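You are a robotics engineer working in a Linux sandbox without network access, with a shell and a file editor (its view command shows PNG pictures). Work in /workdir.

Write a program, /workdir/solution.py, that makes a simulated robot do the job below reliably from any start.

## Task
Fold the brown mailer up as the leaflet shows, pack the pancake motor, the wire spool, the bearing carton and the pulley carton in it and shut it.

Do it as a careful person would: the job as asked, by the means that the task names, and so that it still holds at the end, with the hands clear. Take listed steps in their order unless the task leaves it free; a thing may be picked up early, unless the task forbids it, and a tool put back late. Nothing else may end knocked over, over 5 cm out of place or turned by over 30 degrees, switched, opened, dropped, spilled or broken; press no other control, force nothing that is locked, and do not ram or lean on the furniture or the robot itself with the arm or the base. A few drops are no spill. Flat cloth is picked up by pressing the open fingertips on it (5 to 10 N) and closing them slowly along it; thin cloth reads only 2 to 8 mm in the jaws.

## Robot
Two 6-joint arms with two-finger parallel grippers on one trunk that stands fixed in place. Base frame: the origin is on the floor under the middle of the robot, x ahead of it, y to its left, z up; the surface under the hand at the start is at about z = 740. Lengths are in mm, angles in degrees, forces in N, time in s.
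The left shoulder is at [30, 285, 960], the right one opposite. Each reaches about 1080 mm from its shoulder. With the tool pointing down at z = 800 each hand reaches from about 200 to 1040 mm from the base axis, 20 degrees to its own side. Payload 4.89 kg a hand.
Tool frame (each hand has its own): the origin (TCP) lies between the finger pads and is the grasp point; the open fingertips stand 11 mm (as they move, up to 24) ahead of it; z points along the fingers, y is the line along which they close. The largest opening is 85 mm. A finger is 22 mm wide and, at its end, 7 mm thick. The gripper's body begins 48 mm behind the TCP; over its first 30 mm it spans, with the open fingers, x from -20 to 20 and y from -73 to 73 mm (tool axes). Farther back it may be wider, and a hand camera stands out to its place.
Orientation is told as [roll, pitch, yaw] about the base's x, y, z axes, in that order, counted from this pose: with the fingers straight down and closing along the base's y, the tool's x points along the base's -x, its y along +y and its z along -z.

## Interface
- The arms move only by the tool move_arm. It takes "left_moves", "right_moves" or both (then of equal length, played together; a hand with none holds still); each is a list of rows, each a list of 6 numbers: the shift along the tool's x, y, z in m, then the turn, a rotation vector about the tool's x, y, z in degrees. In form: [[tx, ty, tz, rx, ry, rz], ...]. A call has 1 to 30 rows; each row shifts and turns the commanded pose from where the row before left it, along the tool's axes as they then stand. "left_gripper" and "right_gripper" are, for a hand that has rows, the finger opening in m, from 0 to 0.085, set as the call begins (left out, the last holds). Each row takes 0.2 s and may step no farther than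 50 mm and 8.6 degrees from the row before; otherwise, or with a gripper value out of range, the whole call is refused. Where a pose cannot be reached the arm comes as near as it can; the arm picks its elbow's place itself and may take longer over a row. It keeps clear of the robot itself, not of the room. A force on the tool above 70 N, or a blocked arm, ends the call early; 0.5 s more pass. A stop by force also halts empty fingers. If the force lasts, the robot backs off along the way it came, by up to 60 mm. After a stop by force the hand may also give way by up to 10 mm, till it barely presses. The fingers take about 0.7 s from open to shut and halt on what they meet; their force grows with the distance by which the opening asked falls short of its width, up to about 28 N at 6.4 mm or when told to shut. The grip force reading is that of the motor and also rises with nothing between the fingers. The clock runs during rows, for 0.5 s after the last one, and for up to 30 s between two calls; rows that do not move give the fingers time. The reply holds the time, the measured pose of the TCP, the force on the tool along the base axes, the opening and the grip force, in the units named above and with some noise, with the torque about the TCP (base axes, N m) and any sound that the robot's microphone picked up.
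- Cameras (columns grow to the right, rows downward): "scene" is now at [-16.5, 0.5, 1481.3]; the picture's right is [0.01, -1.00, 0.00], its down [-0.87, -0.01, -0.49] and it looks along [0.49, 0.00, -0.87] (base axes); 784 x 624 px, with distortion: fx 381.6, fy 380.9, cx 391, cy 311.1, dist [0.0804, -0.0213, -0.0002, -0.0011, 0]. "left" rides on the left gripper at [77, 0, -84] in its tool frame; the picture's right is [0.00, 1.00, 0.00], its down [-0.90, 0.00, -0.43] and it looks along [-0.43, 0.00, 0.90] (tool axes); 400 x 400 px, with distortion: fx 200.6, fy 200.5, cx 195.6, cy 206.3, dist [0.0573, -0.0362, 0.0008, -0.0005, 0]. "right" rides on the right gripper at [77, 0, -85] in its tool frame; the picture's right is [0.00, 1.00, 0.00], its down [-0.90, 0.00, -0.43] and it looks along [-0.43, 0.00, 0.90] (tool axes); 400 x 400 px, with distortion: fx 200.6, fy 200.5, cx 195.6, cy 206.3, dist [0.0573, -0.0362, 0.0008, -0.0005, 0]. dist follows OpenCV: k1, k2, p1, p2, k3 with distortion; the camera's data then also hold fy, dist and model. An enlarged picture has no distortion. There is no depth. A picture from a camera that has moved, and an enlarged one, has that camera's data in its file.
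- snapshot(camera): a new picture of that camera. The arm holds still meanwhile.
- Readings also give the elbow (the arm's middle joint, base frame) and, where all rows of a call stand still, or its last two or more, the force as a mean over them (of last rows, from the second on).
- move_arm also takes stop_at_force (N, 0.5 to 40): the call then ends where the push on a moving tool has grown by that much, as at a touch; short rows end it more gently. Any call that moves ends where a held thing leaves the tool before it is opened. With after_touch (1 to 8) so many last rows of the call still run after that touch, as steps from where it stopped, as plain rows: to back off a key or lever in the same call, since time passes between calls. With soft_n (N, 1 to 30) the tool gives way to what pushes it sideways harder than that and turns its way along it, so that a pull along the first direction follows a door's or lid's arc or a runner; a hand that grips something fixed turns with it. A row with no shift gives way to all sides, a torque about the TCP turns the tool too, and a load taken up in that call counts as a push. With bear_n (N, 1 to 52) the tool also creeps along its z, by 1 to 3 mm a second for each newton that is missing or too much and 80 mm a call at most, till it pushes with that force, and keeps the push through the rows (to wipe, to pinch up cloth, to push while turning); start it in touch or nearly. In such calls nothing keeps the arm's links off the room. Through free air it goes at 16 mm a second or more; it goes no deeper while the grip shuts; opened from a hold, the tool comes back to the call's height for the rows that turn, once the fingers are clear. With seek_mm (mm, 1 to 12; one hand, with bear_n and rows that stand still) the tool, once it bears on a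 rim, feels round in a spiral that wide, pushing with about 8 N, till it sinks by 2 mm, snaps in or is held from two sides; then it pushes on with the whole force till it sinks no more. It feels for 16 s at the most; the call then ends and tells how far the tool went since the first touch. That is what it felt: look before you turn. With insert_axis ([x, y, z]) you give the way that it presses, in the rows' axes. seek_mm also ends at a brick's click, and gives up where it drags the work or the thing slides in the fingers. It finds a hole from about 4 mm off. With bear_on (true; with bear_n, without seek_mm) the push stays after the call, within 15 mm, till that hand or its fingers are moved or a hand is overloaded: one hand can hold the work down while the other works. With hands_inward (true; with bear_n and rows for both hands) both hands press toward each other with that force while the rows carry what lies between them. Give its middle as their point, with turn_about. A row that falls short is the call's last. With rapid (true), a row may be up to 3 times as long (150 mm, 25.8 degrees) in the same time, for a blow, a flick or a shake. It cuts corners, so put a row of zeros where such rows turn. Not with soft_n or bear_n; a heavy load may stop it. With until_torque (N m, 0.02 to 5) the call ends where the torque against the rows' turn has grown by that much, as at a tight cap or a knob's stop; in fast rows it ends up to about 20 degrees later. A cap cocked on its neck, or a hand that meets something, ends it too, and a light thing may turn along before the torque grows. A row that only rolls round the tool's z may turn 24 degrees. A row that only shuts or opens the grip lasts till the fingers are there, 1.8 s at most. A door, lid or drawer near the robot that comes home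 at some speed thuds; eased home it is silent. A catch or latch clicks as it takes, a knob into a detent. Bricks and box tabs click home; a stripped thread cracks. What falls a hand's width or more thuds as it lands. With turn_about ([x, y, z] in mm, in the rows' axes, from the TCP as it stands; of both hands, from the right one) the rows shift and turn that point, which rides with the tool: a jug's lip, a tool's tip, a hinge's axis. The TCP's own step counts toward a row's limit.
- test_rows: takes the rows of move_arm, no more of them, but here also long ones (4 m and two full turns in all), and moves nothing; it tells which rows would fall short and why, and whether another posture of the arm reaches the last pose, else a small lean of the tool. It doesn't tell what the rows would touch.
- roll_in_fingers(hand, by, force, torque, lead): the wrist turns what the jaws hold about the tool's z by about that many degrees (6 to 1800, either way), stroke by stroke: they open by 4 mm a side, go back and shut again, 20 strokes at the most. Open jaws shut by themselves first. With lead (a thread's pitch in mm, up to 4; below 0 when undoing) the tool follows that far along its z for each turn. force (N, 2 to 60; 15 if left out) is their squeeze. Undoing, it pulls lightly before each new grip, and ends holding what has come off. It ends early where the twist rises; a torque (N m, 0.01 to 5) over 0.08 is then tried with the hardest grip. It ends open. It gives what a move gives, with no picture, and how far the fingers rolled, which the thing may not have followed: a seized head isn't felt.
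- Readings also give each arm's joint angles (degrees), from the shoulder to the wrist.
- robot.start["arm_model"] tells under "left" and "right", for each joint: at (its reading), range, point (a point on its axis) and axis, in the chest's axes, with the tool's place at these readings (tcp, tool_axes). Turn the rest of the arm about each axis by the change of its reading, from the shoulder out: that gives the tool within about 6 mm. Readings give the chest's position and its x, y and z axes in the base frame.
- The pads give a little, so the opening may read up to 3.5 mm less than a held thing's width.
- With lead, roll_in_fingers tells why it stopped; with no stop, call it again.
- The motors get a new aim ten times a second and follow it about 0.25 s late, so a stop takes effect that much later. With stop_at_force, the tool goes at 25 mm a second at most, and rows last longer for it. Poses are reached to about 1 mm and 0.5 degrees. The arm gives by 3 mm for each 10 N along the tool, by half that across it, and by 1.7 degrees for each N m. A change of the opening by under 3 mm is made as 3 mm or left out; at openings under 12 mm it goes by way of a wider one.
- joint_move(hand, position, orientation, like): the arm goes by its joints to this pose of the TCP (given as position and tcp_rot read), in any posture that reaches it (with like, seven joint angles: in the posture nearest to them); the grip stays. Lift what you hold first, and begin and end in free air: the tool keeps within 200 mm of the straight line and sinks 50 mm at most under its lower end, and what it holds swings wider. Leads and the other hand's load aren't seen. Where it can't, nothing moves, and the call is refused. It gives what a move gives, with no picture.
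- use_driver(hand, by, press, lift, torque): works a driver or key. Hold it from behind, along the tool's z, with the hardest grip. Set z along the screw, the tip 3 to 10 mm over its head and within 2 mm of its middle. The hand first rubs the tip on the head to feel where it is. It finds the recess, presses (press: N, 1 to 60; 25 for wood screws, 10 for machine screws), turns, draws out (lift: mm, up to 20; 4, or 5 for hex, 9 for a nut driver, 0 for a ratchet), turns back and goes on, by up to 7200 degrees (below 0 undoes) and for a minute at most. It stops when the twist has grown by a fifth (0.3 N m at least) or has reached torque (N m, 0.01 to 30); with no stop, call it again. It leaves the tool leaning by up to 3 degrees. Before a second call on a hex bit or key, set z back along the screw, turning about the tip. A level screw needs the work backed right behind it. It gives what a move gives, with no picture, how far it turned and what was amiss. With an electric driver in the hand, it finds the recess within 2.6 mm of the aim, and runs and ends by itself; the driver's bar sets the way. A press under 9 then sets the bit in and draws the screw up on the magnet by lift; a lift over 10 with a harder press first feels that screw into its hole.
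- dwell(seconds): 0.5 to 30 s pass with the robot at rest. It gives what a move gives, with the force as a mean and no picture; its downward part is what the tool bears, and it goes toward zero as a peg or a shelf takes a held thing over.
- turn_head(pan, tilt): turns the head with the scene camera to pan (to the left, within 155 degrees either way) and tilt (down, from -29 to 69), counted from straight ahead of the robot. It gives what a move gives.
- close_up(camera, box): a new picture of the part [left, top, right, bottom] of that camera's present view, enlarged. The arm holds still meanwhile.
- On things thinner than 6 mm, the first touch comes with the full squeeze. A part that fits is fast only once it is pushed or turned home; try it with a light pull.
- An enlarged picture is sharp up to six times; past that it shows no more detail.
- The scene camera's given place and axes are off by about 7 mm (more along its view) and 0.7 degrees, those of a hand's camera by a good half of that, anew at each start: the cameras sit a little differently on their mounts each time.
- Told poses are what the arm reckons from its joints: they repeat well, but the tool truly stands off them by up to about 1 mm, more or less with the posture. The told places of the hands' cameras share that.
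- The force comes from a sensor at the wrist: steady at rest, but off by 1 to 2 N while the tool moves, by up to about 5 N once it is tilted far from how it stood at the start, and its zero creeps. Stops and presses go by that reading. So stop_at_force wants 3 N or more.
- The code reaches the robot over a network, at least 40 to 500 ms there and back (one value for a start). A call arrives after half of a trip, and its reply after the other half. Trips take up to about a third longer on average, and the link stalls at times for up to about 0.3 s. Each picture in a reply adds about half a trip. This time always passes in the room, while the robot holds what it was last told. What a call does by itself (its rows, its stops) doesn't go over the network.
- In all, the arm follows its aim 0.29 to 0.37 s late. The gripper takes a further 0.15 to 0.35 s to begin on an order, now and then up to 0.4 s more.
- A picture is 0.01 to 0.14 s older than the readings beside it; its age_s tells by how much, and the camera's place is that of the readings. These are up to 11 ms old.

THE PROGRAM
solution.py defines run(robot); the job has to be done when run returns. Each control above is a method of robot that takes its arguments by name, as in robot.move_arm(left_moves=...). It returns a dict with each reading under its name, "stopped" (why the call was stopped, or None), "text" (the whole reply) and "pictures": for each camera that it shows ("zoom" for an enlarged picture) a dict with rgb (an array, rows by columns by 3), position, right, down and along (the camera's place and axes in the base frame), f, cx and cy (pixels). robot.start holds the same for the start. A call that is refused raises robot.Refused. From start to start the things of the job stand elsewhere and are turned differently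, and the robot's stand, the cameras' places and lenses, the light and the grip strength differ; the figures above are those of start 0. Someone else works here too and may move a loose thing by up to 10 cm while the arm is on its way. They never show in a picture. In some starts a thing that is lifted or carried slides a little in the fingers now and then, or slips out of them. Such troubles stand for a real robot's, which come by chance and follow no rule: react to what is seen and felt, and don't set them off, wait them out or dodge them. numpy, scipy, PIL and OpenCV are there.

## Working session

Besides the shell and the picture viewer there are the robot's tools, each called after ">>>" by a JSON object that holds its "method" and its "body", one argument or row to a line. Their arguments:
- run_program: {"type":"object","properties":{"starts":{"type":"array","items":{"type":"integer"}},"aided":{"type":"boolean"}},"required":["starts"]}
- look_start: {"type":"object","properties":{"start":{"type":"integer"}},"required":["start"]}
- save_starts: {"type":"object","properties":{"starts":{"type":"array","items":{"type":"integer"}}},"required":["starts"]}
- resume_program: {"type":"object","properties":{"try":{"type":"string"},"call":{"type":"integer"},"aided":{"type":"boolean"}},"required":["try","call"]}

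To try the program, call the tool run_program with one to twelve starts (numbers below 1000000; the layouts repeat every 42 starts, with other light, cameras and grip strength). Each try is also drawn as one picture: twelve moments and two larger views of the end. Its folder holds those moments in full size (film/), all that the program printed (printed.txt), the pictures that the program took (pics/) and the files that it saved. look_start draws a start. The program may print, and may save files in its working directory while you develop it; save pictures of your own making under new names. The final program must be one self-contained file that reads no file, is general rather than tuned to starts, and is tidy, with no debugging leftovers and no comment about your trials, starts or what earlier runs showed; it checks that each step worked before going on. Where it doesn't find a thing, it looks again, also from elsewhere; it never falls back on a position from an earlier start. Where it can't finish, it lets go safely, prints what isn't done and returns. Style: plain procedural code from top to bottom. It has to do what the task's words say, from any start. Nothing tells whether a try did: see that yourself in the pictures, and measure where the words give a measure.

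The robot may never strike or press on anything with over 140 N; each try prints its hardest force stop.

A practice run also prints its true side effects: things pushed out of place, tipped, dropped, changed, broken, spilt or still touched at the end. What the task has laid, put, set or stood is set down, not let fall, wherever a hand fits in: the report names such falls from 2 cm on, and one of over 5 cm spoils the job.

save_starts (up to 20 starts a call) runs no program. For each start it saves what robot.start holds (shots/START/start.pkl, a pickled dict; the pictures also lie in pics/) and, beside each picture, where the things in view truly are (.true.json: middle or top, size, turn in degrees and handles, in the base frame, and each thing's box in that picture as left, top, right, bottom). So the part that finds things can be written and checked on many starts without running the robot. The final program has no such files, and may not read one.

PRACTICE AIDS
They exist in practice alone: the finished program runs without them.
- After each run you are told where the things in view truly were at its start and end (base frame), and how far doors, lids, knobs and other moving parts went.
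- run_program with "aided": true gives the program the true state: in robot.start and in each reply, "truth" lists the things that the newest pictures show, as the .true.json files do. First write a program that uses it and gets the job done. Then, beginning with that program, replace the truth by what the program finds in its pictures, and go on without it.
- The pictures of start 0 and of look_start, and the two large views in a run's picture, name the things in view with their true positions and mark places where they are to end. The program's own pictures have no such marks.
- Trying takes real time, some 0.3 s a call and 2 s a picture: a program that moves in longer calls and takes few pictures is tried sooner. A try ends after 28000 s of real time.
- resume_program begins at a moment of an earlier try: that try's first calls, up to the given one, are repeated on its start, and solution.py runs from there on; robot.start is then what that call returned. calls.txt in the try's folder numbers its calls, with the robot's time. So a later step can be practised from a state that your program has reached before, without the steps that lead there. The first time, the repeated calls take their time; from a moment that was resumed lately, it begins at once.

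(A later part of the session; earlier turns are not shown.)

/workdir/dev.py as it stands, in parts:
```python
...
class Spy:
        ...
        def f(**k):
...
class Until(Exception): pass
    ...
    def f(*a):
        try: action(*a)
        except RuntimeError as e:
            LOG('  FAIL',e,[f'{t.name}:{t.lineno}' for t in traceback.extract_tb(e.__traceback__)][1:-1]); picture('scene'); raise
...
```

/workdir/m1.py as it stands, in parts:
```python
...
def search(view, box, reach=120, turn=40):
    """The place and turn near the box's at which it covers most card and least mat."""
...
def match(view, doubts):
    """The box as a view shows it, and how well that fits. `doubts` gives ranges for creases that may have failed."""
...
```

>>> {"method": "run_program", "body": {
  "starts": [5,14,12,19],
  "aided": true
}}

```text
start 5: the program ran to its end; ended at 284 s after 167 calls; force stops 1, the hardest at 70 N; side effects: none; picture: runs/036_start5/film.png
truly, at the start (base frame, mm): brown mailer middle [308.0, 211.0, 741.0], turned -94.0 degrees; pancake motor middle [451.0, -177.0, 764.0], turned -109.0 degrees; brown mailer inside top [312.0, 211.0, 743.0], turned -94.0 degrees; wire spool middle [426.0, -249.0, 758.0], turned -109.0 degrees; bearing carton middle [371.0, -149.0, 758.0], turned -109.0 degrees; pulley carton middle [346.0, -221.0, 759.0], turned -109.0 degrees; spares board middle [399.0, -199.0, 744.0], turned -109.0 degrees; mailer leaflet middle [742.0, 199.0, 873.0], turned -79.0 degrees; brown mailer tuck flap middle [557.0, 193.0, 741.0], turned to -0.0 degrees (shut 90.0, open 0.0); brown mailer right lid wing middle [470.0, 96.0, 741.0], turned to 0.0 degrees (shut 90.0, open 0.0); brown mailer lid middle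 [477.0, 199.0, 741.0], turned to -0.0 degrees (shut 90.0, open 0.0); brown mailer back wall middle [393.0, 205.0, 741.0], turned to -0.0 degrees (shut 90.0, open 0.0); brown mailer right back ear middle [384.0, 91.0, 741.0], turned to 0.0 degrees (shut 90.0, open 0.0); brown mailer left lid wing middle [485.0, 302.0, 741.0], turned to 0.0 degrees (shut 90.0, open 0.0); brown mailer left back ear middle [400.0, 320.0, 741.0], turned to 0.0 degrees (shut 90.0, open 0.0); brown mailer right inner wall middle [295.0, 25.0, 741.0], turned to 0.0 degrees (shut 90.0, open 0.0)
truly, at the end (base frame, mm): brown mailer middle [456.0, 204.0, 741.0], turned -90.0 degrees; pancake motor middle [451.0, -177.0, 764.0], turned -109.0 degrees; brown mailer inside top [460.0, 204.0, 743.0], turned -90.0 degrees; wire spool middle [426.0, -249.0, 758.0], turned -109.0 degrees; bearing carton middle [371.0, -149.0, 758.0], turned -109.0 degrees; pulley carton middle [346.0, -221.0, 759.0], turned -109.0 degrees; brown mailer left lid wing middle [557.0, 307.0, 845.0], turned to 0.3 degrees (shut 90.0, open 0.0); brown mailer left inner wall middle [457.0, 391.0, 742.0], turned to -0.0 degrees (shut 90.0, open 0.0); brown mailer left wall top middle [457.0, 359.0, 742.0], turned to -0.1 degrees (shut 90.0, open 0.0); brown mailer left front ear middle [386.0, 314.0, 769.0], turned to -36.4 degrees (shut 90.0, open 0.0); brown mailer left back ear middle [519.0, 319.0, 769.0], turned to 0.6 degrees (shut 90.0, open 0.0); brown mailer left outer wall middle [457.0, 327.0, 742.0], turned to 0.0 degrees (shut 90.0, open 0.0); spares board middle [399.0, -199.0, 744.0], turned -109.0 degrees; brown mailer right inner wall middle [456.0, 18.0, 742.0], turned to -0.0 degrees (shut 90.0, open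 0.0); brown mailer right lid wing middle [557.0, 101.0, 845.0], turned to -0.9 degrees (shut 90.0, open 0.0); brown mailer tuck flap middle [598.0, 204.0, 912.0], turned to 6.0 degrees (shut 90.0, open 0.0)
truly, parts that move: brown mailer tuck flap turns from 90 (shut) to 0 (open) degrees: -0 at the start, -9.6 to 89.7 on the way, 6 at the end; brown mailer right lid wing turns from 90 (shut) to 0 (open) degrees: 0 at the start, -0.9 to 0.8 on the way, -0.9 at the end; brown mailer lid turns from 90 (shut) to 0 (open) degrees: -0 at the start, -48 to 32.9 on the way, -20.5 at the end; brown mailer back wall turns from 90 (shut) to 0 (open) degrees: -0 at the start, -0 to 141.9 on the way, 77.1 at the end; brown mailer right back ear turns from 90 (shut) to 0 (open) degrees: 0 at the start, -12 to 0.7 on the way, 0.7 at the end; brown mailer left lid wing turns from 90 (shut) to 0 (open) degrees: 0 at the start, -0.4 to 0.3 on the way, 0.3 at the end; brown mailer left back ear turns from 90 (shut) to 0 (open) degrees: 0 at the start, -12 to 0.7 on the way, 0.6 at the end; brown mailer right inner wall turns from 90 (shut) to 0 (open) degrees: 0 at the start, 0 to 0 on the way, -0 at the end
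Trying to bring the mailer within reach: a hand met something.
Trying to fold the left ears in: the hand did not come down on the mailer.
Trying to fold the left ears in: the hand did not come down on the mailer.
Trying to fold the left ears in: the hand did not come down on the mailer.
Not done: fold the left ears in; fold the right ears in; raise the right side wall; roll the right side wall in; raise the left side wall; roll the left side wall in; pack the wire spool; pack the bearing carton; pack the pancake motor; pack the pulley carton; fold the left wing in; fold the right wing in; fold the tuck flap; lower the lid; tuck the lid in.

start 14: the program ran to its end; ended at 479 s after 261 calls; force stops 0; side effects: none; picture: runs/036_start14/film.png
truly, at the start (base frame, mm): brown mailer middle [296.0, 108.0, 741.0], turned -98.0 degrees; pancake motor middle [406.0, -156.0, 764.0], turned -77.0 degrees; brown mailer inside top [300.0, 108.0, 743.0], turned -98.0 degrees; wire spool middle [423.0, -230.0, 758.0], turned -77.0 degrees; bearing carton middle [324.0, -175.0, 758.0], turned -77.0 degrees; pulley carton middle [341.0, -249.0, 759.0], turned -77.0 degrees; mailer leaflet middle [758.0, 194.0, 873.0], turned -100.0 degrees; brown mailer tuck flap middle [543.0, 72.0, 741.0], turned to -0.0 degrees (shut 90.0, open 0.0); brown mailer left lid wing middle [480.0, 186.0, 741.0], turned to 0.0 degrees (shut 90.0, open 0.0); brown mailer lid middle [464.0, 84.0, 741.0], turned to -0.0 degrees (shut 90.0, open 0.0); brown mailer right lid wing middle [450.0, -19.0, 741.0], turned to 0.0 degrees (shut 90.0, open 0.0); brown mailer left back ear middle [396.0, 210.0, 741.0], turned to 0.0 degrees (shut 90.0, open 0.0); brown mailer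 back wall middle [381.0, 96.0, 741.0], turned to -0.0 degrees (shut 90.0, open 0.0); brown mailer right back ear middle [363.0, -18.0, 741.0], turned to 0.0 degrees (shut 90.0, open 0.0); teal t-shirt middle [486.0, -746.0, 744.0], its own corners (two of the hem, then the upper outer ends) [[213.0, -989.0, 742.0], [213.0, -491.0, 742.0], [478.0, -398.0, 743.0], [580.0, -1113.0, 745.0]], the middle of its top edge [397.0, -774.0, 746.0], 70% lying open; spares board middle [374.0, -203.0, 744.0], turned -77.0 degrees
truly, at the end (base frame, mm): brown mailer middle [460.0, 206.0, 741.0], turned -90.0 degrees; pancake motor middle [406.0, -156.0, 764.0], turned -77.0 degrees; brown mailer inside top [464.0, 206.0, 743.0], turned -90.0 degrees; wire spool middle [423.0, -230.0, 758.0], turned -77.0 degrees; bearing carton middle [324.0, -175.0, 758.0], turned -77.0 degrees; pulley carton middle [341.0, -249.0, 759.0], turned -77.0 degrees; spares board middle [374.0, -203.0, 744.0], turned -77.0 degrees; brown mailer left lid wing middle [547.0, 310.0, 849.0], turned to 0.3 degrees (shut 90.0, open 0.0); brown mailer right wall top middle [460.0, 71.0, 786.0], turned to 39.0 degrees (shut 90.0, open 0.0); brown mailer left inner wall middle [460.0, 393.0, 743.0], turned to -0.0 degrees (shut 90.0, open 0.0); brown mailer right inner wall middle [460.0, 96.0, 803.0], turned to 67.3 degrees (shut 90.0, open 0.0); brown mailer right lid wing middle [547.0, 103.0, 849.0], turned to 0.6 degrees (shut 90.0, open 0.0); brown mailer left wall top middle [460.0, 361.0, 742.0], turned to -0.0 degrees (shut 90.0, open 0.0); brown mailer left front ear middle [427.0, 297.0, 770.0], turned to 88.3 degrees (shut 90.0, open 0.0); brown mailer left back ear middle [494.0, 298.0, 771.0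], turned to 86.1 degrees (shut 90.0, open 0.0); brown mailer left outer wall middle [460.0, 329.0, 742.0], turned to 0.8 degrees (shut 90.0, open 0.0)
truly, parts that move: brown mailer tuck flap turns from 90 (shut) to 0 (open) degrees: -0 at the start, -10.9 to 89.7 on the way, 4.7 at the end; brown mailer left lid wing turns from 90 (shut) to 0 (open) degrees: 0 at the start, 0 to 0.3 on the way, 0.3 at the end; brown mailer lid turns from 90 (shut) to 0 (open) degrees: -0 at the start, -50.8 to 37.4 on the way, -23.3 at the end; brown mailer right lid wing turns from 90 (shut) to 0 (open) degrees: 0 at the start, -0.9 to 0.8 on the way, 0.6 at the end; brown mailer left back ear turns from 90 (shut) to 0 (open) degrees: 0 at the start, -68.8 to 148.3 on the way, 86.1 at the end; brown mailer back wall turns from 90 (shut) to 0 (open) degrees: -0 at the start, -0 to 159.7 on the way, 85.6 at the end; brown mailer right back ear turns from 90 (shut) to 0 (open) degrees: 0 at the start, -68.8 to 155 on the way, 95.5 at the end; brown mailer right outer wall turns from 90 (shut) to 0 (open) degrees: -0 at the start, -0 to 90.5 on the way, 44.7 at the end
Trying to bring the mailer within reach: the blank did not follow the fingers.
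Trying to bring the mailer within reach: the blank did not follow the fingers.
Trying to roll the right side wall in: the side wall did not stay up.
Trying to roll the right side wall in: the side wall did not stay up.
Trying to roll the right side wall in: the side wall did not stay up.
Not done: roll the right side wall in; raise the left side wall; roll the left side wall in; pack the wire spool; pack the bearing carton; pack the pancake motor; pack the pulley carton; fold the left wing in; fold the right wing in; fold the tuck flap; lower the lid; tuck the lid in.

start 12: the program ran to its end; ended at 477 s after 238 calls; force stops 0; side effects: none; picture: runs/036_start12/film.png
truly, at the start (base frame, mm): brown mailer middle [330.0, 216.0, 741.0], turned -65.0 degrees; pancake motor middle [379.0, -123.0, 764.0], turned -68.0 degrees; brown mailer inside top [334.0, 218.0, 743.0], turned -65.0 degrees; wire spool middle [408.0, -194.0, 758.0], turned -68.0 degrees; bearing carton middle [302.0, -156.0, 758.0], turned -68.0 degrees; pulley carton middle [331.0, -226.0, 759.0], turned -68.0 degrees; brown mailer right lid wing middle [528.0, 195.0, 741.0], turned to 0.0 degrees (shut 90.0, open 0.0); brown mailer right back ear middle [455.0, 148.0, 741.0], turned to 0.0 degrees (shut 90.0, open 0.0); mailer leaflet middle [754.0, 180.0, 873.0], turned -89.0 degrees; brown mailer lid middle [484.0, 288.0, 741.0], turned to -0.0 degrees (shut 90.0, open 0.0); brown mailer back wall middle [408.0, 252.0, 741.0], turned to -0.0 degrees (shut 90.0, open 0.0); brown mailer tuck flap middle [556.0, 322.0, 741.0], turned to -0.0 degrees (shut 90.0, open 0.0); brown mailer right outer wall middle [382.0, 105.0, 741.0], turned to -0.0 degrees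 (shut 90.0, open 0.0); brown mailer right wall top middle [396.0, 76.0, 741.0], turned to 0.0 degrees (shut 90.0, open 0.0); brown mailer right inner wall middle [410.0, 47.0, 741.0], turned to 0.0 degrees (shut 90.0, open 0.0); brown mailer left lid wing middle [441.0, 382.0, 741.0], turned to 0.0 degrees (shut 90.0, open 0.0)
truly, at the end (base frame, mm): brown mailer middle [461.0, 205.0, 741.0], turned -90.0 degrees; pancake motor middle [379.0, -123.0, 764.0], turned -68.0 degrees; brown mailer inside top [465.0, 205.0, 743.0], turned -90.0 degrees; wire spool middle [408.0, -194.0, 758.0], turned -68.0 degrees; bearing carton middle [302.0, -156.0, 758.0], turned -68.0 degrees; pulley carton middle [331.0, -226.0, 759.0], turned -68.0 degrees; brown mailer left lid wing middle [542.0, 308.0, 850.0], turned to 0.2 degrees (shut 90.0, open 0.0); spares board middle [355.0, -175.0, 744.0], turned -68.0 degrees; brown mailer left inner wall middle [460.0, 391.0, 742.0], turned to -0.0 degrees (shut 90.0, open 0.0); brown mailer left wall top middle [460.0, 360.0, 742.0], turned to -0.1 degrees (shut 90.0, open 0.0); brown mailer right lid wing middle [543.0, 102.0, 850.0], turned to -0.5 degrees (shut 90.0, open 0.0); brown mailer left front ear middle [428.0, 294.0, 770.0], turned to 90.4 degrees (shut 90.0, open 0.0); brown mailer left back ear middle [493.0, 295.0, 770.0], turned to 88.2 degrees (shut 90.0, open 0.0); brown mailer left outer wall middle [460.0, 327.0, 742.0], turned to 0.3 degrees (shut 90.0, open 0.0); brown mailer right wall top middle [461.0, 114.0, 799.0], turned to 90.8 degrees (shut 90.0, open 0.0); brown mailer tuck flap middle [573.0, 205.0, 923.0], turned to 6.0 degrees (shut 90.0, open 0.0)
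truly, parts that move: brown mailer right lid wing turns from 90 (shut) to 0 (open) degrees: 0 at the start, -1 to 0.8 on the way, -0.5 at the end; brown mailer right back ear turns from 90 (shut) to 0 (open) degrees: 0 at the start, -74.2 to 152.7 on the way, 89.5 at the end; brown mailer lid turns from 90 (shut) to 0 (open) degrees: -0 at the start, -49 to 33.6 on the way, -22.8 at the end; brown mailer back wall turns from 90 (shut) to 0 (open) degrees: -0 at the start, -0.1 to 161.2 on the way, 88.1 at the end; brown mailer tuck flap turns from 90 (shut) to 0 (open) degrees: -0 at the start, -9.6 to 90.1 on the way, 6 at the end; brown mailer right outer wall turns from 90 (shut) to 0 (open) degrees: -0 at the start, -0 to 90.5 on the way, 89.5 at the end; brown mailer right wall top turns from 90 (shut) to 0 (open) degrees: 0 at the start, -0.1 to 91.6 on the way, 90.8 at the end; brown mailer right inner wall turns from 90 (shut) to 0 (open) degrees: 0 at the start, 0 to 111.7 on the way, 88.5 at the end
Trying to raise the left side wall: the finger missed the edge of the flap.
Trying to raise the left side wall: the finger missed the edge of the flap.
Trying to raise the left side wall: the finger missed the edge of the flap.
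Not done: raise the left side wall; roll the left side wall in; pack the wire spool; pack the bearing carton; pack the pancake motor; pack the pulley carton; fold the left wing in; fold the right wing in; fold the tuck flap; lower the lid; tuck the lid in.

start 19: the program ran to its end; ended at 494 s after 252 calls; force stops 0; side effects: none; picture: runs/036_start19/film.png
truly, at the start (base frame, mm): brown mailer middle [360.0, 179.0, 741.0], turned -113.0 degrees; pancake motor middle [395.0, -147.0, 764.0], turned -78.0 degrees; brown mailer inside top [363.0, 178.0, 743.0], turned -113.0 degrees; wire spool middle [411.0, -221.0, 758.0], turned -78.0 degrees; bearing carton middle [313.0, -164.0, 758.0], turned -78.0 degrees; pulley carton middle [328.0, -239.0, 759.0], turned -78.0 degrees; mailer leaflet middle [753.0, 180.0, 873.0], turned -99.0 degrees; brown mailer lid middle [515.0, 113.0, 741.0], turned to -0.0 degrees (shut 90.0, open 0.0); brown mailer tuck flap middle [589.0, 81.0, 741.0], turned to -0.0 degrees (shut 90.0, open 0.0); brown mailer left lid wing middle [557.0, 207.0, 741.0], turned to 0.0 degrees (shut 90.0, open 0.0); brown mailer back wall middle [438.0, 146.0, 741.0], turned to -0.0 degrees (shut 90.0, open 0.0); brown mailer right lid wing middle [476.0, 17.0, 741.0], turned to 0.0 degrees (shut 90.0, open 0.0); brown mailer left back ear middle [482.0, 252.0, 741.0], turned to 0.0 degrees (shut 90.0, open 0.0); brown mailer right back ear middle [392.0, 41.0, 741.0], turned to 0.0 degrees (shut 90.0, open 0.0); brown mailer left outer wall middle [408.0, 292.0, 741.0], turned to -0.0 degrees (shut 90.0, open 0.0); brown mailer left wall top middle [421.0, 322.0, 741.0], turned to 0.0 degrees (shut 90.0, open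 0.0)
truly, at the end (base frame, mm): brown mailer middle [462.0, 207.0, 741.0], turned -90.0 degrees; pancake motor middle [395.0, -147.0, 764.0], turned -78.0 degrees; brown mailer inside top [466.0, 207.0, 743.0], turned -90.0 degrees; wire spool middle [411.0, -221.0, 758.0], turned -78.0 degrees; bearing carton middle [313.0, -164.0, 758.0], turned -78.0 degrees; pulley carton middle [328.0, -239.0, 759.0], turned -78.0 degrees; brown mailer left lid wing middle [547.0, 310.0, 850.0], turned to 0.2 degrees (shut 90.0, open 0.0); brown mailer left inner wall middle [462.0, 394.0, 743.0], turned to -0.0 degrees (shut 90.0, open 0.0); spares board middle [362.0, -193.0, 744.0], turned -78.0 degrees; brown mailer left wall top middle [462.0, 362.0, 742.0], turned to -0.0 degrees (shut 90.0, open 0.0); brown mailer left front ear middle [429.0, 296.0, 770.0], turned to 91.9 degrees (shut 90.0, open 0.0); brown mailer left back ear middle [495.0, 298.0, 771.0], turned to 86.8 degrees (shut 90.0, open 0.0); brown mailer left outer wall middle [462.0, 329.0, 742.0], turned to 0.8 degrees (shut 90.0, open 0.0); brown mailer right lid wing middle [546.0, 103.0, 850.0], turned to 0.5 degrees (shut 90.0, open 0.0); brown mailer right inner wall middle [461.0, 104.0, 804.0], turned to 69.9 degrees (shut 90.0, open 0.0); brown mailer tuck flap middle [579.0, 207.0, 922.0], turned to 5.5 degrees (shut 90.0, open 0.0)
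truly, parts that move: brown mailer lid turns from 90 (shut) to 0 (open) degrees: -0 at the start, -47.8 to 33.8 on the way, -21.9 at the end; brown mailer tuck flap turns from 90 (shut) to 0 (open) degrees: -0 at the start, -10 to 89.7 on the way, 5.5 at the end; brown mailer left lid wing turns from 90 (shut) to 0 (open) degrees: 0 at the start, 0 to 0.3 on the way, 0.2 at the end; brown mailer back wall turns from 90 (shut) to 0 (open) degrees: -0 at the start, -0.1 to 158.3 on the way, 86 at the end; brown mailer right lid wing turns from 90 (shut) to 0 (open) degrees: 0 at the start, -0.9 to 0.8 on the way, 0.5 at the end; brown mailer left back ear turns from 90 (shut) to 0 (open) degrees: 0 at the start, -63.2 to 148.7 on the way, 86.8 at the end; brown mailer right back ear turns from 90 (shut) to 0 (open) degrees: 0 at the start, -63.2 to 155.9 on the way, 96 at the end; brown mailer left outer wall turns from 90 (shut) to 0 (open) degrees: -0 at the start, -0 to 1.7 on the way, 0.8 at the end
Trying to bring the mailer within reach: the blank did not follow the fingers.
Trying to roll the right side wall in: the side wall did not stay up.
Trying to roll the right side wall in: the side wall did not stay up.
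Trying to roll the right side wall in: the side wall did not stay up.
Not done: roll the right side wall in; raise the left side wall; roll the left side wall in; pack the wire spool; pack the bearing carton; pack the pancake motor; pack the pulley carton; fold the left wing in; fold the right wing in; fold the tuck flap; lower the lid; tuck the lid in.
```

```bash
cd /workdir; for s in 5 14 19; do echo "=== $s"; sed -n '/== slide/,/== front/p' runs/036_start$s/log.txt | cut -c1-250; grep " slide " runs/036_start$s/moves.txt | head -8 | cut -c1-260; done
```

```text
=== 5
== slide 25
  look#8 q0.95 d[ 0.2 -0.4  0. ] err[ 0.4  0.7 -0.3]
  !! 32.2 ['stopped in row 3 (left hand): the force on the tool passed its limit at 70 N (the readings are from after the stop); the commanded pose is now the mea']
  FAIL a hand met something ['slide_blank:540', 'go:173']
== let 32
== see 37
  look#10 q0.94 d[ 0.9 -1.1 -0.7] err[0.3 0.7 0.1]
== slide 45
  look#11 q0.94 d[0.8 0.3 0. ] err[1.1 1.  0.1]
  look#12 q0.93 d[-9.6 14.2 -6.5] err[ 0.4  1.2 -0.5]
== front 54
28.0 slide move |l[-124.8  122.4  119.2] F[-0.2  0.3  0.2] o0.0 |r[124.8 122.8 120.2] F[0.7 0.2 0.5] o0.0   
29.9 slide move |l[-124.5  122.6    6.5] F[0.3 0.1 0.5] o0.0 |r[125.3 123.3   7.1] F[0.1 0.5 1.2] o0.0   
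31.1 slide move |l[-124.4  122.    -0.1] F[-0.3 -0.9  4.8] o0.0 |r[124.9 123.1  -0.1] F[0.1 0.2 0.5] o0.0   
32.2 slide move |l[-119.2  129.3   -0.1] F[-0.   0.6 -0.1] o0.0 |r[131.1 131.5   0.1] F[-0.   0.5  0.1] o0.0   ['stopped in row 3 (left hand): the force on the tool passed its limit at 70 N (the readings are from after the stop); the commanded pose is now the 
47.1 slide move |l[-125.1  122.8  119.9] F[0.2 0.2 0.2] o0.0 |r[123.7 122.3 120.1] F[0.7 0.3 0.3] o0.0   
49.0 slide move |l[-125.6  123.4    6.8] F[-0.2 -0.1 -0.2] o0.0 |r[124.3 122.7   6.7] F[0.5 0.4 0.8] o0.0   
50.2 slide move |l[-125.5  123.4   -0. ] F[ 0.2 -0.2  3.6] o0.0 |r[124.1 122.8  -0.5] F[ 0.6 -0.3  2.9] o0.0   
52.8 slide move |l[-144.2   91.7   -0.2] F[1.1 1.7 2.4] o0.0 |r[ 85.3 188.5   2.4] F[ 4.7 -0.1 10.6] o0.0   
=== 14
== slide 27
  look#8 q0.94 d[-0.3 -0.9 -0. ] err[ 0.4 -0.2 -0.2]
  look#9 q0.93 d[  1.8 -32.3  -4.1] err[ 0.8  0.7 -0.1]
  FAIL the blank did not follow the fingers ['slide_blank:544']
== let 38
== see 43
  look#11 q0.94 d[-1.1  0.6  0. ] err[-0.3  1.3 -0.1]
== slide 50
  look#12 q0.95 d[ 0.8 -0.8  0. ] err[ 0.5  0.5 -0.1]
  look#13 q0.94 d[  8.7 -19.5   2.8] err[ 0.7 -0.5 -0.2]
  FAIL the blank did not follow the fingers ['slide_blank:544']
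== let 59
== see 64
  look#15 q0.93 d[-1.1  0.7  0. ] err[-0.4  0.2 -0.2]
== slide 70
== front 70
29.7 slide move |l[-124.   122.9  120.1] F[ 0.   0.  -0.3] o0.0 |r[124.5 123.  120.3] F[-0.6 -0.9  0.4] o0.0   
31.6 slide move |l[-124.3  122.6    7.7] F[-0.5  0.   0.1] o0.0 |r[124.  122.6   7.2] F[-0.2  1.1  1.5] o0.0   
32.8 slide move |l[-124.2  122.8   -0. ] F[-0.3 -0.2  1.4] o0.0 |r[124.1 123.2  -0.3] F[-0.1  0.7  2.9] o0.0   
36.4 slide move |l[-252.1   81.6   -0.2] F[0.6 1.4 1. ] o0.0 |r[-28.8 192.8   2.6] F[ 4.1 -0.2 10.1] o0.0   
37.7 slide move |l[-124.4  121.9  120.3] F[ 0.5  0.4 -0.4] o0.0 |r[125.1 124.5 119.7] F[ 0.3 -0.6  0.2] o0.0   
52.0 slide move |l[-124.2  121.7  120.2] F[-0.2  0.5 -0.3] o0.0 |r[124.9 123.5 119.2] F[-0.2 -0.5  1. ] o0.0   
53.8 slide move |l[-124.3  122.2    7.7] F[ 0.3  0.1 -0.2] o0.0 |r[125.5 124.1   6.8] F[-0.1  0.1  1.1] o0.0   
55.0 slide move |l[-124.5  122.5   -0. ] F[0.4 0.3 2.6] o0.0 |r[125.1 124.1  -0.2] F[ 1.2 -0.2  3.7] o0.0   
=== 19
== slide 28
  look#8 q0.94 d[ 0.6 -0.1 -0.1] err[ 1.3  0.4 -0.6]
  look#9 q0.96 d[ 13.8  13.9 -13.1] err[ 0.8 -0.1 -0.1]
  FAIL the blank did not follow the fingers ['slide_blank:544']
== let 40
== see 45
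  look#11 q0.92 d[-0.8 -0.7  0.1] err[-0.  -0.9  0. ]
== slide 53
  look#12 q0.94 d[ 0.9  0.5 -0.1] err[ 0.9 -0.4 -0. ]
  look#13 q0.94 d[-0.8  8.3 -4.3] err[ 1.2  0.3 -0.3]
== front 62
31.0 slide move |l[-124.8  122.6  120.5] F[-0.3 -0.6 -0.5] o0.0 |r[125.  122.9 120.6] F[-0.2 -0.4  1. ] o0.0   
33.1 slide move |l[-124.7  123.2    7.8] F[-0.5 -0.2  0.1] o0.0 |r[125.1 122.5   7. ] F[-0.4  0.   1.4] o0.0   
34.4 slide move |l[-124.3  123.     0.1] F[0.1 0.  0.3] o0.0 |r[125.  122.8  -0.1] F[-0.5 -0.1  0.7] o0.0   
38.0 slide move |l[-174.1  -18.5    2.2] F[0.6 4.3 9.2] o0.0 |r[ 13.4 146.9   2.8] F[ 2.8 -0.3  9.4] o0.0   
39.5 slide move |l[-125.3  122.7  120.2] F[-0.3  0.3 -0.4] o0.0 |r[125.6 122.8 120.1] F[-0.2 -0.3  0.2] o0.0   
54.8 slide move |l[-125.   121.9  120.1] F[-0.6 -0.2 -0.3] o0.0 |r[125.  122.8 120.4] F[-0.  -0.1  0.7] o0.0   
56.9 slide move |l[-124.9  122.5    7.2] F[-0.6  0.9  0.2] o0.0 |r[124.9 122.8   6.9] F[0.3 0.6 0.9] o0.0   
58.2 slide move |l[-124.9  122.4   -0.4] F[-1.   0.1  0.2] o0.0 |r[125.  122.6  -0.2] F[-0.1  0.   3.2] o0.0   
```

```bash
cd /workdir && sed -n '/== back/,$p' runs/036_start5/log.txt | cut -c1-220 | head -24; grep " back " runs/036_start5/moves.txt | tail -9 | cut -c1-230;  grep " earsL " runs/036_start5/moves.txt | head -7 | cut -c1-230
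```

```text
== back 115
  look#18 q0.94 d[0.5 0.3 0.1] err[-0.1  1.4 -0.3] front=96/90 LFE=-45 RFE=-48
  look#19 q1.00 d[2.6 0.  0.2] err[ 2.5  0.5 -0.1] front=96 LFE=-45 RFE=-48
  look#20 q0.90 d[-43.5   1.1   0.1] err[0.1 0.6 0.1] front=89/90 back=78/79 lid=-19/-20 tuck=5/6 LFE=-46 LBE=-32 RFE=-42/-38 RBE=2/1
== far 202
  look#21 q0.80 d[-0.5 -0.1 -0.1] err[-0.4  0.5 -0. ] front=90/90 back=78/79 lid=-20/-20 tuck=5/6 LFE=-42/-36 LBE=-32 RFE=-38/-38 RBE=2/1
  !! 206.5 ["right hand out of reach, approached as far as the arm can: row 3 (row 3: the arm would meet the robot's body; short by 25.0 mm and 0.0 degrees)"]
  look#22 q0.88 d[ 1.1 -0.2 -0.4] err[ 0.1  0.8 -0.4] front=90/90 back=77/77 lid=-21/-20 tuck=5/6 LFE=-36/-36 LBE=-39 RFE=-38/-38 RBE=2/1
== earsL 216
  look#23 q0.83 d[-0.3  0.   0.1] err[-0.1  0.8 -0.2] front=91/90 back=76/77 lid=-19/-20 tuck=5/6 LFE=-36 LBE=-30/1 RFE=-38/-38 RBE=2/1
  FAIL the hand did not come down on the mailer ['fold_ears:671', 'hold_base:647', 'hold:472']
== let 227
== see 233
  look#25 q0.88 d[ 0.4 -0.1 -0.1] err[ 0.2  0.7 -0.3] front=88 back=77 lid=-20/-20 tuck=5/6 LFE=-34/-36 LBE=1/1 RFE=-36/-38 RBE=2
== earsL 241
  look#26 q0.96 d[-0.5  0.1  0. ] err[-0.3  0.8 -0.3] front=91/90 back=76/77 lid=-21/-20 tuck=5/6 LFE=-36 LBE=0/1 RFE=-38/-38 RBE=2/1
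  FAIL the hand did not come down on the mailer ['fold_ears:671', 'hold_base:647', 'hold:472']
== let 252
== see 259
  look#28 q0.90 d[ 0.7 -0.2 -0. ] err[ 0.4  0.6 -0.3] front=89 back=77 lid=-21/-20 tuck=5/6 LFE=-35/-36 LBE=1/1 RFE=-37/-38 RBE=2
== earsL 267
  look#29 q0.96 d[-0.3  0.4 -0. ] err[ 0.   0.9 -0.3] front=91/90 back=77/77 lid=-21/-20 tuck=5/6 LFE=-36 LBE=0/1 RFE=-38/-38 RBE=2/1
  FAIL the hand did not come down on the mailer ['fold_ears:671', 'hold_base:647', 'hold:472']
== let 278
174.4 back move |l[ -6.2 116.5  23.7] F[-0.9  0.8 -1. ] o0.0 |r[ 7. -8.  5.] F[10.4 -5.  36.6] o0.0 front=90 lid=20 back=45 RFE=-44 tuck=16 LFE=-44  
177.7 back move |l[-6.2 25.8 31.1] F[-2.7 10.2 14.6] o0.0 |r[ 6.9 -8.   5.1] F[10.2 -5.5 36.7] o0.0 back=138 front=90 lid=-45 LBE=-5 RFE=-44 RBE=-5 LFE=-44  
181.3 back dwel |l[-6.4 25.2 30.3] F[-2.7  8.6 13.1] o0.0 |r[ 6.6 -7.9  5.2] F[ 9.7 -5.5 36.2] o0.0 back=140 front=90 lid=-48 LBE=-10 RFE=-44 RBE=-10 LFE=-44  
183.1 back move |l[-6.2 25.7 29.9] F[-1.1  3.6 14.1] o0.0 |r[ 6.7 -8.4  5.7] F[-1.   1.8  4.7] o0.0 back=140 front=90 lid=-48 LBE=-11 RFE=-44 RBE=-11 LFE=-44  
186.9 back move |l[-6.5 25.2 28.2] F[-2.1  2.8  8.9] o0.0 |r[198.  -19.1 170.1] F[ 0.8  0.4 -0.4] o0.0 back=142 lid=-23 front=90 LBE=-12 RBE=-12 tuck=5  
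189.8 back move |l[-6.5 11.1  9.3] F[-1.   0.3  0.2] o0.0 |r[197.7 -19.  170.1] F[ 0.7  0.4 -0.4] o0.0 back=108 lid=-20 front=90 tuck=6  
196.4 back dwel |l[-6.5 11.1  9.3] F[-1.   0.4  0.2] o0.0 |r[197.7 -19.  170.1] F[ 0.2  0.4 -0.1] o0.0 back=108 lid=-20 front=90 tuck=6  
200.0 back move |l[ -5.6 194.2 106.3] F[-1.6 -0.  -0.6] o0.0 |r[197.7 -19.1 170.1] F[ 0.1  0.5 -0.3] o0.0 tuck=6 lid=-20 RFE=-38  
202.4 back move |l[-120.4  169.5  220. ] F[-0.6 -0.7  0. ] o0.0 |r[ 58.2 -69.  151.7] F[0.7 1.1 0.4] o40.0 lid=-20 tuck=6 front=90 RFE=-38 back=79  
218.9 earsL move |l[-220.1  105.   120.1] F[ 1.7 -1.2  0.8] o0.0 |r[ 53.3   1.8 157.2] F[ 0.3  0.5 -0.4] o40.0 lid=-20 tuck=6 front=90 back=77 RFE=-38  
220.5 earsL move |l[-220.1  104.8  120.2] F[ 1.4 -0.9  1. ] o0.0 |r[ 42.6   1.8 150.2] F[ 0.7  1.  -0.6] o0.0 lid=-20 tuck=6 front=90 back=77 RFE=-38  
222.4 earsL move |l[-220.   105.6  120.2] F[ 1.5 -1.2  1.1] o0.0 |r[42.7  1.1 36.5] F[0.4 0.7 0.1] o0.0 front=90 back=77 RFE=-38 lid=-20  
224.0 earsL move |l[-219.9  105.7  120.2] F[ 1.2 -1.   1.1] o0.0 |r[41.9  1.7 19.5] F[ 0.4  0.8 -0.2] o0.0 front=90 back=77 RFE=-38 lid=-20  
225.4 earsL move |l[-219.9  105.7  120.2] F[ 1.7 -1.   1. ] o0.0 |r[41.2  2.   8.6] F[ 0.3  0.9 -0.3] o0.0 front=90 back=77 RFE=-38 lid=-20  
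226.7 earsL move |l[-219.8  105.4  120.5] F[ 1.4 -1.2  0.8] o0.0 |r[40.2  2.1  4.6] F[ 5.7 -3.3 17.8] o0.0 front=90 back=77 RFE=-38 lid=-20  
244.3 earsL move |l[-220.   104.9  119.7] F[ 1.3 -1.3  0.8] o0.0 |r[ 55.5   1.9 167.7] F[ 0.1  1.  -0.2] o85.2 lid=-20 tuck=6 front=90 back=77 RFE=-38  
```

```bash
cd /workdir && for s in 14 19 12; do echo "=== $s"; grep '!!' runs/036_start$s/log.txt | cut -c1-170; python3 - <<E
import re
L=[l for l in open('/workdir/runs/036_start$s/moves.txt') if l.split()[1] in('rollR','sideR')]
i=[k for k,l in enumerate(L) if l.split()[1]=='rollR'][0]
for l in L[i-4:i+12]:
    print(l.split()[0],l.split()[1],re.search(r'\|r\[.*? o[\d.]+',l)[0],' '.join(sorted(x for x in l.split() if re.match('R[A-Z]+=|back=|front=',x))),l[l.find("['"):][:40].strip() if "['" in l else '')
E
done
```

```text
=== 14
  !! 255.8 ["left hand out of reach, approached as far as the arm can: row 6 (row 6: the arm would meet the robot's body; short by 26.0 mm and 0.0 degrees)"]
  !! 465.5 ['stopped in row 4 (right hand): the held thing left the tool; the commanded pose is now the measured one']
332.6 sideR |r[ 72.    1.9 101.3] F[ 2.1 -0.8  1.6] o50.2 RBE=91 RFE=89 RI=13 RO=88 RT=5 back=80 front=88 
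335.6 sideR |r[39.3  2.5 68.5] F[2.4 0.1 4. ] o50.2 RBE=92 RFE=92 RI=24 RO=90 RT=56 back=81 front=88 
339.2 sideR |r[39.2  2.5 68.5] F[1.6 0.3 3.7] o50.2 RBE=92 RFE=92 RI=22 RO=90 RT=57 back=81 front=88 
342.2 sideR |r[156.1   1.9 142.3] F[-0.1 -0.8  0.7] o49.5 RI=10 RT=30 back=81 front=88 
344.0 rollR |r[163.8   2.1  62. ] F[ 0.4 -0.8  1.4] o39.6 RBE=91 RI=10 RO=50 RT=30 back=81 front=88 
346.4 rollR |r[83.8  2.1 62.1] F[ 3.2 -0.   1.5] o39.9 RBE=91 RFE=90 RI=12 RO=90 RT=38 back=81 front=88 
349.2 rollR |r[75.   2.5 32.3] F[ 5.2 -0.6  6.1] o40.9 RBE=94 RFE=94 RI=56 RO=90 RT=76 back=82 front=88 
351.2 rollR |r[81.   2.6 17.8] F[4.5 0.7 5.1] o28.1 RBE=93 RFE=94 RI=78 RO=90 RT=78 back=83 front=88 
353.2 rollR |r[89.7  1.8 21. ] F[ 1.1  1.4 -5.6] o9.2 RBE=90 RFE=90 RI=112 RO=90 RT=68 back=83 front=88 
355.2 rollR |r[90.2  2.  18.2] F[13.3 -8.  33.8] o9.2 RBE=90 RFE=90 RI=111 RO=90 RT=69 back=83 front=88 
356.4 rollR |r[90.1  2.  18.2] F[ 7.3 -1.7  6.9] o9.2 RBE=90 RFE=90 RI=111 RO=90 RT=69 back=83 front=88 
358.8 rollR |r[90.2  1.9 19.8] F[-0.3 -0.4  1.1] o30.0 RBE=89 RFE=89 RI=99 RO=89 RT=66 back=83 front=88 
360.0 rollR |r[87.   1.4 85.9] F[ 0.2 -0.4 -0.5] o30.0 RBE=88 RFE=88 RI=64 RO=52 RT=42 front=88 
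361.4 rollR |r[86.8  1.7 70.5] F[0.2 0.8 0.4] o0.0 RBE=88 RFE=88 RI=69 RO=43 RT=45 front=88 
364.0 rollR |r[83.3  1.9 61.7] F[-3.  -5.6 28.5] o0.0 RBE=95 RFE=88 RI=78 RO=46 RT=43 back=83 front=88 
365.8 rollR |r[81.8  2.  60.8] F[-2.6 -7.7 42.2] o0.0 RBE=100 RFE=90 RI=84 RO=49 RT=38 back=84 front=88 
=== 19
  !! 260.6 ["left hand out of reach, approached as far as the arm can: row 6 (row 6: the arm would meet the robot's body; short by 8.0 mm and 0.0 degrees)"]
341.7 sideR |r[ 73.    1.6 101.9] F[-0.7 -0.4  1.8] o50.8 RBE=92 RFE=89 RI=13 RO=87 RT=5 back=80 front=87 
344.8 sideR |r[39.8  1.7 68.8] F[ 2.3 -0.4  4.4] o50.8 RBE=93 RFE=93 RI=21 RO=90 RT=57 back=80 front=87 
348.5 sideR |r[39.6  1.9 68.6] F[ 2.3 -0.3  3.6] o50.8 RBE=93 RFE=93 RI=21 RO=90 RT=57 back=80 front=87 
351.6 sideR |r[156.7   1.8 142.8] F[-2.5 -1.2  1.9] o50.5 RI=10 RT=30 back=80 front=87 
353.6 rollR |r[164.5   1.8  63.3] F[-2.3 -0.8  3.1] o40.3 RFE=88 RI=10 RO=50 RT=30 back=80 front=87 
356.1 rollR |r[84.   2.  62.5] F[-1.2 -1.   2.6] o40.3 RBE=92 RFE=90 RI=11 RO=90 RT=37 back=80 front=87 
359.0 rollR |r[73.9  2.  31.8] F[0.5 1.7 3.2] o40.9 RBE=95 RFE=90 RI=60 RO=90 RT=73 back=81 front=87 
361.3 rollR |r[80.9  1.6 17.3] F[0.9 0.4 3.7] o27.7 RBE=92 RFE=90 RI=87 RO=90 RT=70 back=81 front=87 
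363.4 rollR |r[89.7  1.8 21.4] F[-1.8 -1.2 -8.8] o9.2 RBE=90 RFE=90 RI=112 RO=90 RT=68 back=82 front=87 
365.5 rollR |r[90.   2.2 17.7] F[ 7.1 -7.  28.2] o9.2 RBE=90 RFE=90 RI=111 RO=90 RT=69 back=82 front=87 
366.8 rollR |r[90.1  2.3 17.6] F[ 1.  -0.7  3.1] o9.2 RBE=90 RFE=90 RI=110 RO=90 RT=70 back=82 front=87 
368.4 rollR |r[89.9  1.8 17. ] F[-1.   0.9  1.9] o30.4 RBE=89 RFE=89 RI=102 RO=89 RT=64 back=82 front=87 
369.8 rollR |r[87.6  1.5 86.1] F[-0.3  0.3  0.4] o30.4 RBE=88 RFE=88 RI=64 RO=52 RT=38 back=82 front=87 
371.2 rollR |r[87.3  1.6 70.3] F[0.2 0.2 1.3] o0.0 RBE=88 RFE=88 RI=72 RO=42 RT=42 back=82 front=87 
373.9 rollR |r[84.2  2.  62.1] F[-2.7 -4.2 26.7] o0.0 RBE=95 RFE=88 RI=79 RO=45 RT=43 back=83 front=87 
375.8 rollR |r[82.6  2.  61.2] F[-2.7 -6.5 40.1] o0.0 RBE=99 RFE=89 RI=84 RO=47 RT=38 back=84 front=87 
=== 12
  !! 239.8 ["left hand out of reach, approached as far as the arm can: row 6 (row 6: the arm would meet the robot's body; short by 12.0 mm and 0.0 degrees)"]
  !! 344.2 ['stopped in row 3 (right hand): the held thing left the tool; the commanded pose is now the measured one']
  !! 360.9 ['heard: click, click']
323.9 sideR |r[ 73.2   0.7 102.5] F[ 1.9 -2.5  1.9] o50.0 RBE=90 RFE=89 RI=13 RO=86 RT=8 back=82 front=88 
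327.1 sideR |r[40.6  0.6 70. ] F[1.2 0.2 3. ] o50.0 RBE=90 RFE=91 RI=21 RO=90 RT=55 back=82 front=88 
331.0 sideR |r[40.5  0.6 69.8] F[0.9 0.2 2.6] o50.0 RBE=90 RFE=91 RI=21 RO=90 RT=56 back=82 front=88 
334.2 sideR |r[156.5   0.8 144.4] F[ 0.7 -2.2  1.2] o49.6 RI=10 RT=29 back=82 front=88 
336.5 rollR |r[164.9   0.1  63.9] F[ 1.8 -2.6  2.7] o39.7 RFE=89 RI=10 RO=50 RT=29 back=82 front=88 
339.1 rollR |r[84.6  1.2 64.1] F[ 2.3 -2.6  2.3] o39.7 RBE=90 RFE=90 RI=10 RO=90 RT=34 back=82 front=88 
342.1 rollR |r[74.3  1.3 32.5] F[-1.3  0.3  1.9] o39.9 RBE=90 RFE=90 RI=53 RO=90 RT=79 back=83 front=88 
344.2 rollR |r[80.6  0.9 18.2] F[-0.2 -0.1  1. ] o27.3 RBE=90 RFE=90 RI=68 RO=90 RT=89 back=84 front=88 ['stopped in row 3 (right hand): the hel
345.6 rollR |r[80.6  1.  18.2] F[-0.4 -0.6  0.7] o27.3 RBE=90 RFE=90 RI=68 RO=90 RT=89 back=84 front=88 
346.8 rollR |r[80.8  0.3 16.9] F[-0.3  1.3  2. ] o27.3 RBE=90 RFE=90 RI=67 RO=90 RT=90 back=84 front=88 
348.9 rollR |r[90.4 -0.1 22.6] F[ 1.1  0.3 -2.6] o9.2 RBE=90 RFE=90 RI=112 RO=90 RT=68 back=84 front=88 
351.1 rollR |r[90.2  0.3 18.8] F[ 6.8 -6.4 32.9] o9.2 RBE=90 RFE=90 RI=111 RO=90 RT=69 back=84 front=88 
352.5 rollR |r[90.1  0.5 18.8] F[0.2 0.9 4.9] o9.2 RBE=90 RFE=90 RI=110 RO=90 RT=70 back=84 front=88 
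355.2 rollR |r[90.2 -0.6 16.4] F[-0.8  0.5  0.1] o30.0 RBE=90 RFE=90 RI=107 RO=90 RT=72 back=84 front=88 
356.5 rollR |r[88.5 -0.1 85.9] F[ 0.3  0.  -0.7] o30.0 RBE=90 RFE=90 RI=107 RO=90 RT=72 back=84 front=88 
358.1 rollR |r[88.3 -0.8 69.9] F[-0.4  0.2 -0.2] o0.0 RBE=90 RFE=90 RI=107 RO=90 RT=72 back=84 front=88 
```

```bash
cd /workdir && for r in 036_start19 036_start14 036_start12 031_start8; do echo "=== $r"; python3 - <<E
import re
L=[l for l in open('/workdir/runs/$r/moves.txt') if l.split()[1] in('back','far','earsL','earsR','sideR')]
o=[];last=None
for l in L:
    m=re.search(r' back=(\d+)',l)
    if m and m[1]!=last:
        e=re.search(r'LBE=(-?\d+)',l); f=re.search(r'RBE=(-?\d+)',l)
        o.append(f"{l.split()[0]}{l.split()[1][:1]}{l.split()[1][-1]}:{m[1]}({e and e[1]},{f and f[1]})"); last=m[1]
print(' '.join(o[5:]))
E
grep " back " runs/$r/moves.txt | tail -7 | head -5| cut -c1-190; done
```

```text
=== 036_start19
193.5bk:138(-5,-5) 197.2bk:139(-8,-8) 202.9bk:140(-9,-9) 205.0bk:146(-17,-17) 211.7bk:158(-63,-63) 216.3bk:89(None,-30) 224.8fr:88(None,-30) 228.8fr:87(None,-30) 250.1eL:81(149,-30) 291.2eR:83(87,-30) 296.0eR:80(87,156)
197.2 back dwel |l[-6.  23.7 31.1] F[-0.9  9.8 11.9] o0.0 |r[ 8.3 -7.8  5.4] F[ 5.7 -4.2 32.8] o0.0 back=139 front=90 lid=-48 RFE=-44 LBE=-8 RBE=-8 tuck=9  
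199.1 back move |l[-5.6 25.  30.2] F[-1.4  4.1 11.7] o0.0 |r[ 9.3 -8.9  6.4] F[-2.5 -0.6  2. ] o0.0 back=139 front=90 lid=-47 RFE=-44 LBE=-9 RBE=-9 tuck=9  
202.9 back move |l[-5.8 24.8 28.9] F[-1.6  4.   7.8] o0.0 |r[199.6 -18.8 170.6] F[-0.6  0.3  0.4] o0.0 back=140 lid=-24 front=90 LBE=-9 RBE=-9 tuck=5  
205.0 back move |l[-5.6 16.  21.8] F[-1.1  9.8 33. ] o0.0 |r[199.7 -19.  170.7] F[-1.6 -0.1  0.4] o0.0 back=146 lid=-22 front=90 LBE=-17 RBE=-17 tuck=5  
211.7 back dwel |l[-5.4 11.8 14.8] F[ 0.7  3.9 13.4] o0.0 |r[199.6 -18.9 170.7] F[-1.9 -0.   0.4] o0.0 back=158 lid=-22 front=90 LBE=-63 RBE=-63 LFE=-44  
=== 036_start14
191.7bk:138(-6,-6) 195.4bk:140(-11,-11) 201.0bk:142(-11,-11) 203.0bk:146(-19,-19) 209.6bk:160(-69,-69) 214.1bk:90(None,-32) 221.8fr:88(None,-32) 245.5eL:83(148,-32) 251.2eL:82(148,-32) 285.5eR:83(86,-32) 290.2eR:80(86,155) 335.6sR:81(86,92)
195.4 back dwel |l[-4.5 23.2 29.9] F[-1.1  6.8 14.4] o0.0 |r[ 7.5 -7.4  5.2] F[ 7.9 -5.6 35.9] o0.0 back=140 front=90 lid=-51 LBE=-11 RFE=-44 RBE=-11 tuck=9  
197.2 back move |l[-4.4 23.8 29.3] F[-0.8  2.4 14.3] o0.0 |r[ 7.6 -7.8  5.7] F[-0.9  0.9  4.3] o0.0 back=140 front=90 lid=-50 LBE=-11 RFE=-44 RBE=-11 LFE=-44  
201.0 back move |l[-4.3 24.2 27.9] F[-1.4  2.1  8.7] o0.0 |r[199.5 -18.6 169.1] F[-1.2  0.3  1.1] o0.0 back=142 lid=-25 front=90 LBE=-11 RBE=-11 tuck=4  
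203.0 back move |l[-4.5 15.6 20.8] F[-0.6  8.6 33. ] o0.0 |r[199.4 -18.8 169.2] F[-1.1  0.3  1.2] o0.0 back=146 lid=-24 front=90 LBE=-19 RBE=-19 tuck=4  
209.6 back dwel |l[-4.5 11.6 14. ] F[ 0.3  2.7 14.7] o0.0 |r[199.4 -18.5 169.1] F[-0.9  0.3  1. ] o0.0 back=160 lid=-24 front=90 LBE=-69 RBE=-69 LFE=-44  
=== 036_start12
169.4bk:139(-7,-7) 173.2bk:140(-12,-12) 179.2bk:142(-13,-13) 181.3bk:148(-22,-22) 188.2bk:161(-74,-74) 192.0bk:92(None,-38) 201.9fr:91(None,-38) 206.1fr:90(None,-38) 229.0eL:84(151,-38) 237.7eL:83(None,-38) 272.0eR:85(88,-32) 276.9eR:82(88,152)
173.2 back dwel |l[-5.3 24.8 30.2] F[-0.7  7.2 15.5] o0.0 |r[ 8.6 -7.4  5.7] F[ 6.8 -5.3 31.5] o0.0 back=140 front=90 lid=-49 LBE=-12 RFE=-44 RBE=-12 LFE=-44  
175.2 back move |l[-5.2 25.1 29.9] F[ 0.6  1.5 16.1] o0.0 |r[ 9.4 -9.2  6.4] F[-1.  -2.   0.3] o0.0 back=140 front=90 lid=-48 RFE=-44 LBE=-12 RBE=-12 LFE=-44  
179.2 back move |l[-5.1 24.8 28.2] F[ 0.4  1.5 11.1] o0.0 |r[199.9 -18.7 170.4] F[ 0.1 -0.3 -0.4] o0.0 back=142 lid=-24 front=90 LBE=-13 RBE=-13 tuck=5  
181.3 back move |l[-4.6 16.4 22.5] F[ 0.6  8.2 38.6] o0.0 |r[199.8 -18.8 170.4] F[-0.5 -0.9 -0.5] o0.0 back=148 lid=-23 front=90 LBE=-22 RBE=-22 tuck=6  
188.2 back dwel |l[-4.6 12.4 14.7] F[ 1.3  2.1 16.9] o0.0 |r[199.7 -18.7 170.4] F[-0.2 -0.4 -0.1] o0.0 back=161 lid=-23 front=90 LBE=-74 RBE=-74 LFE=-44  
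=== 031_start8
153.9bk:161(-74,-74) 158.4bk:92(None,-37) 165.5fr:91(None,-37) 169.2fr:90(None,-37) 183.3eL:92(-41,-37) 187.9eL:86(150,-37) 196.0eL:85(None,-37) 225.4eR:83(88,-38) 238.1eR:82(88,None)
138.0 back move |l[-5.5 24.8 31.6] F[ 1.4 10.4 14. ] o0.0 |r[ 8.6 -7.7  4.8] F[ 7.1 -6.  33.1] o0.0 back=138 front=90 lid=-46 LBE=-6 RFE=-43 RBE=-6 LFE=-43 
141.6 back dwel |l[-5.7 24.2 31. ] F[ 1.1  9.3 12.2] o0.0 |r[ 8.5 -7.7  4.8] F[ 7.2 -6.1 33.4] o0.0 back=139 front=90 lid=-48 LBE=-10 RFE=-43 RBE=-10 LFE=-43 
145.5 back move |l[-5.4 21.5 28.9] F[0.4 4.7 8.1] o0.0 |r[200.5 -19.  169.9] F[ 0.1 -0.4 -0.8] o0.0 back=142 lid=-22 front=90 LBE=-13 RBE=-13 tuck=4 
147.4 back move |l[-5.3 15.8 23.2] F[-0.7  8.9 38.7] o0.0 |r[200.6 -19.3 170. ] F[-0.1 -0.4 -0.8] o0.0 back=148 lid=-21 front=90 LBE=-23 RBE=-23 tuck=4 
153.9 back dwel |l[-5.2 11.9 15.2] F[ 1.3  3.2 14.8] o0.0 |r[200.5 -19.1 169.9] F[-0.3 -0.3 -0.8] o0.0 back=161 lid=-21 front=90 LBE=-74 RBE=-74 LFE=-43 
```

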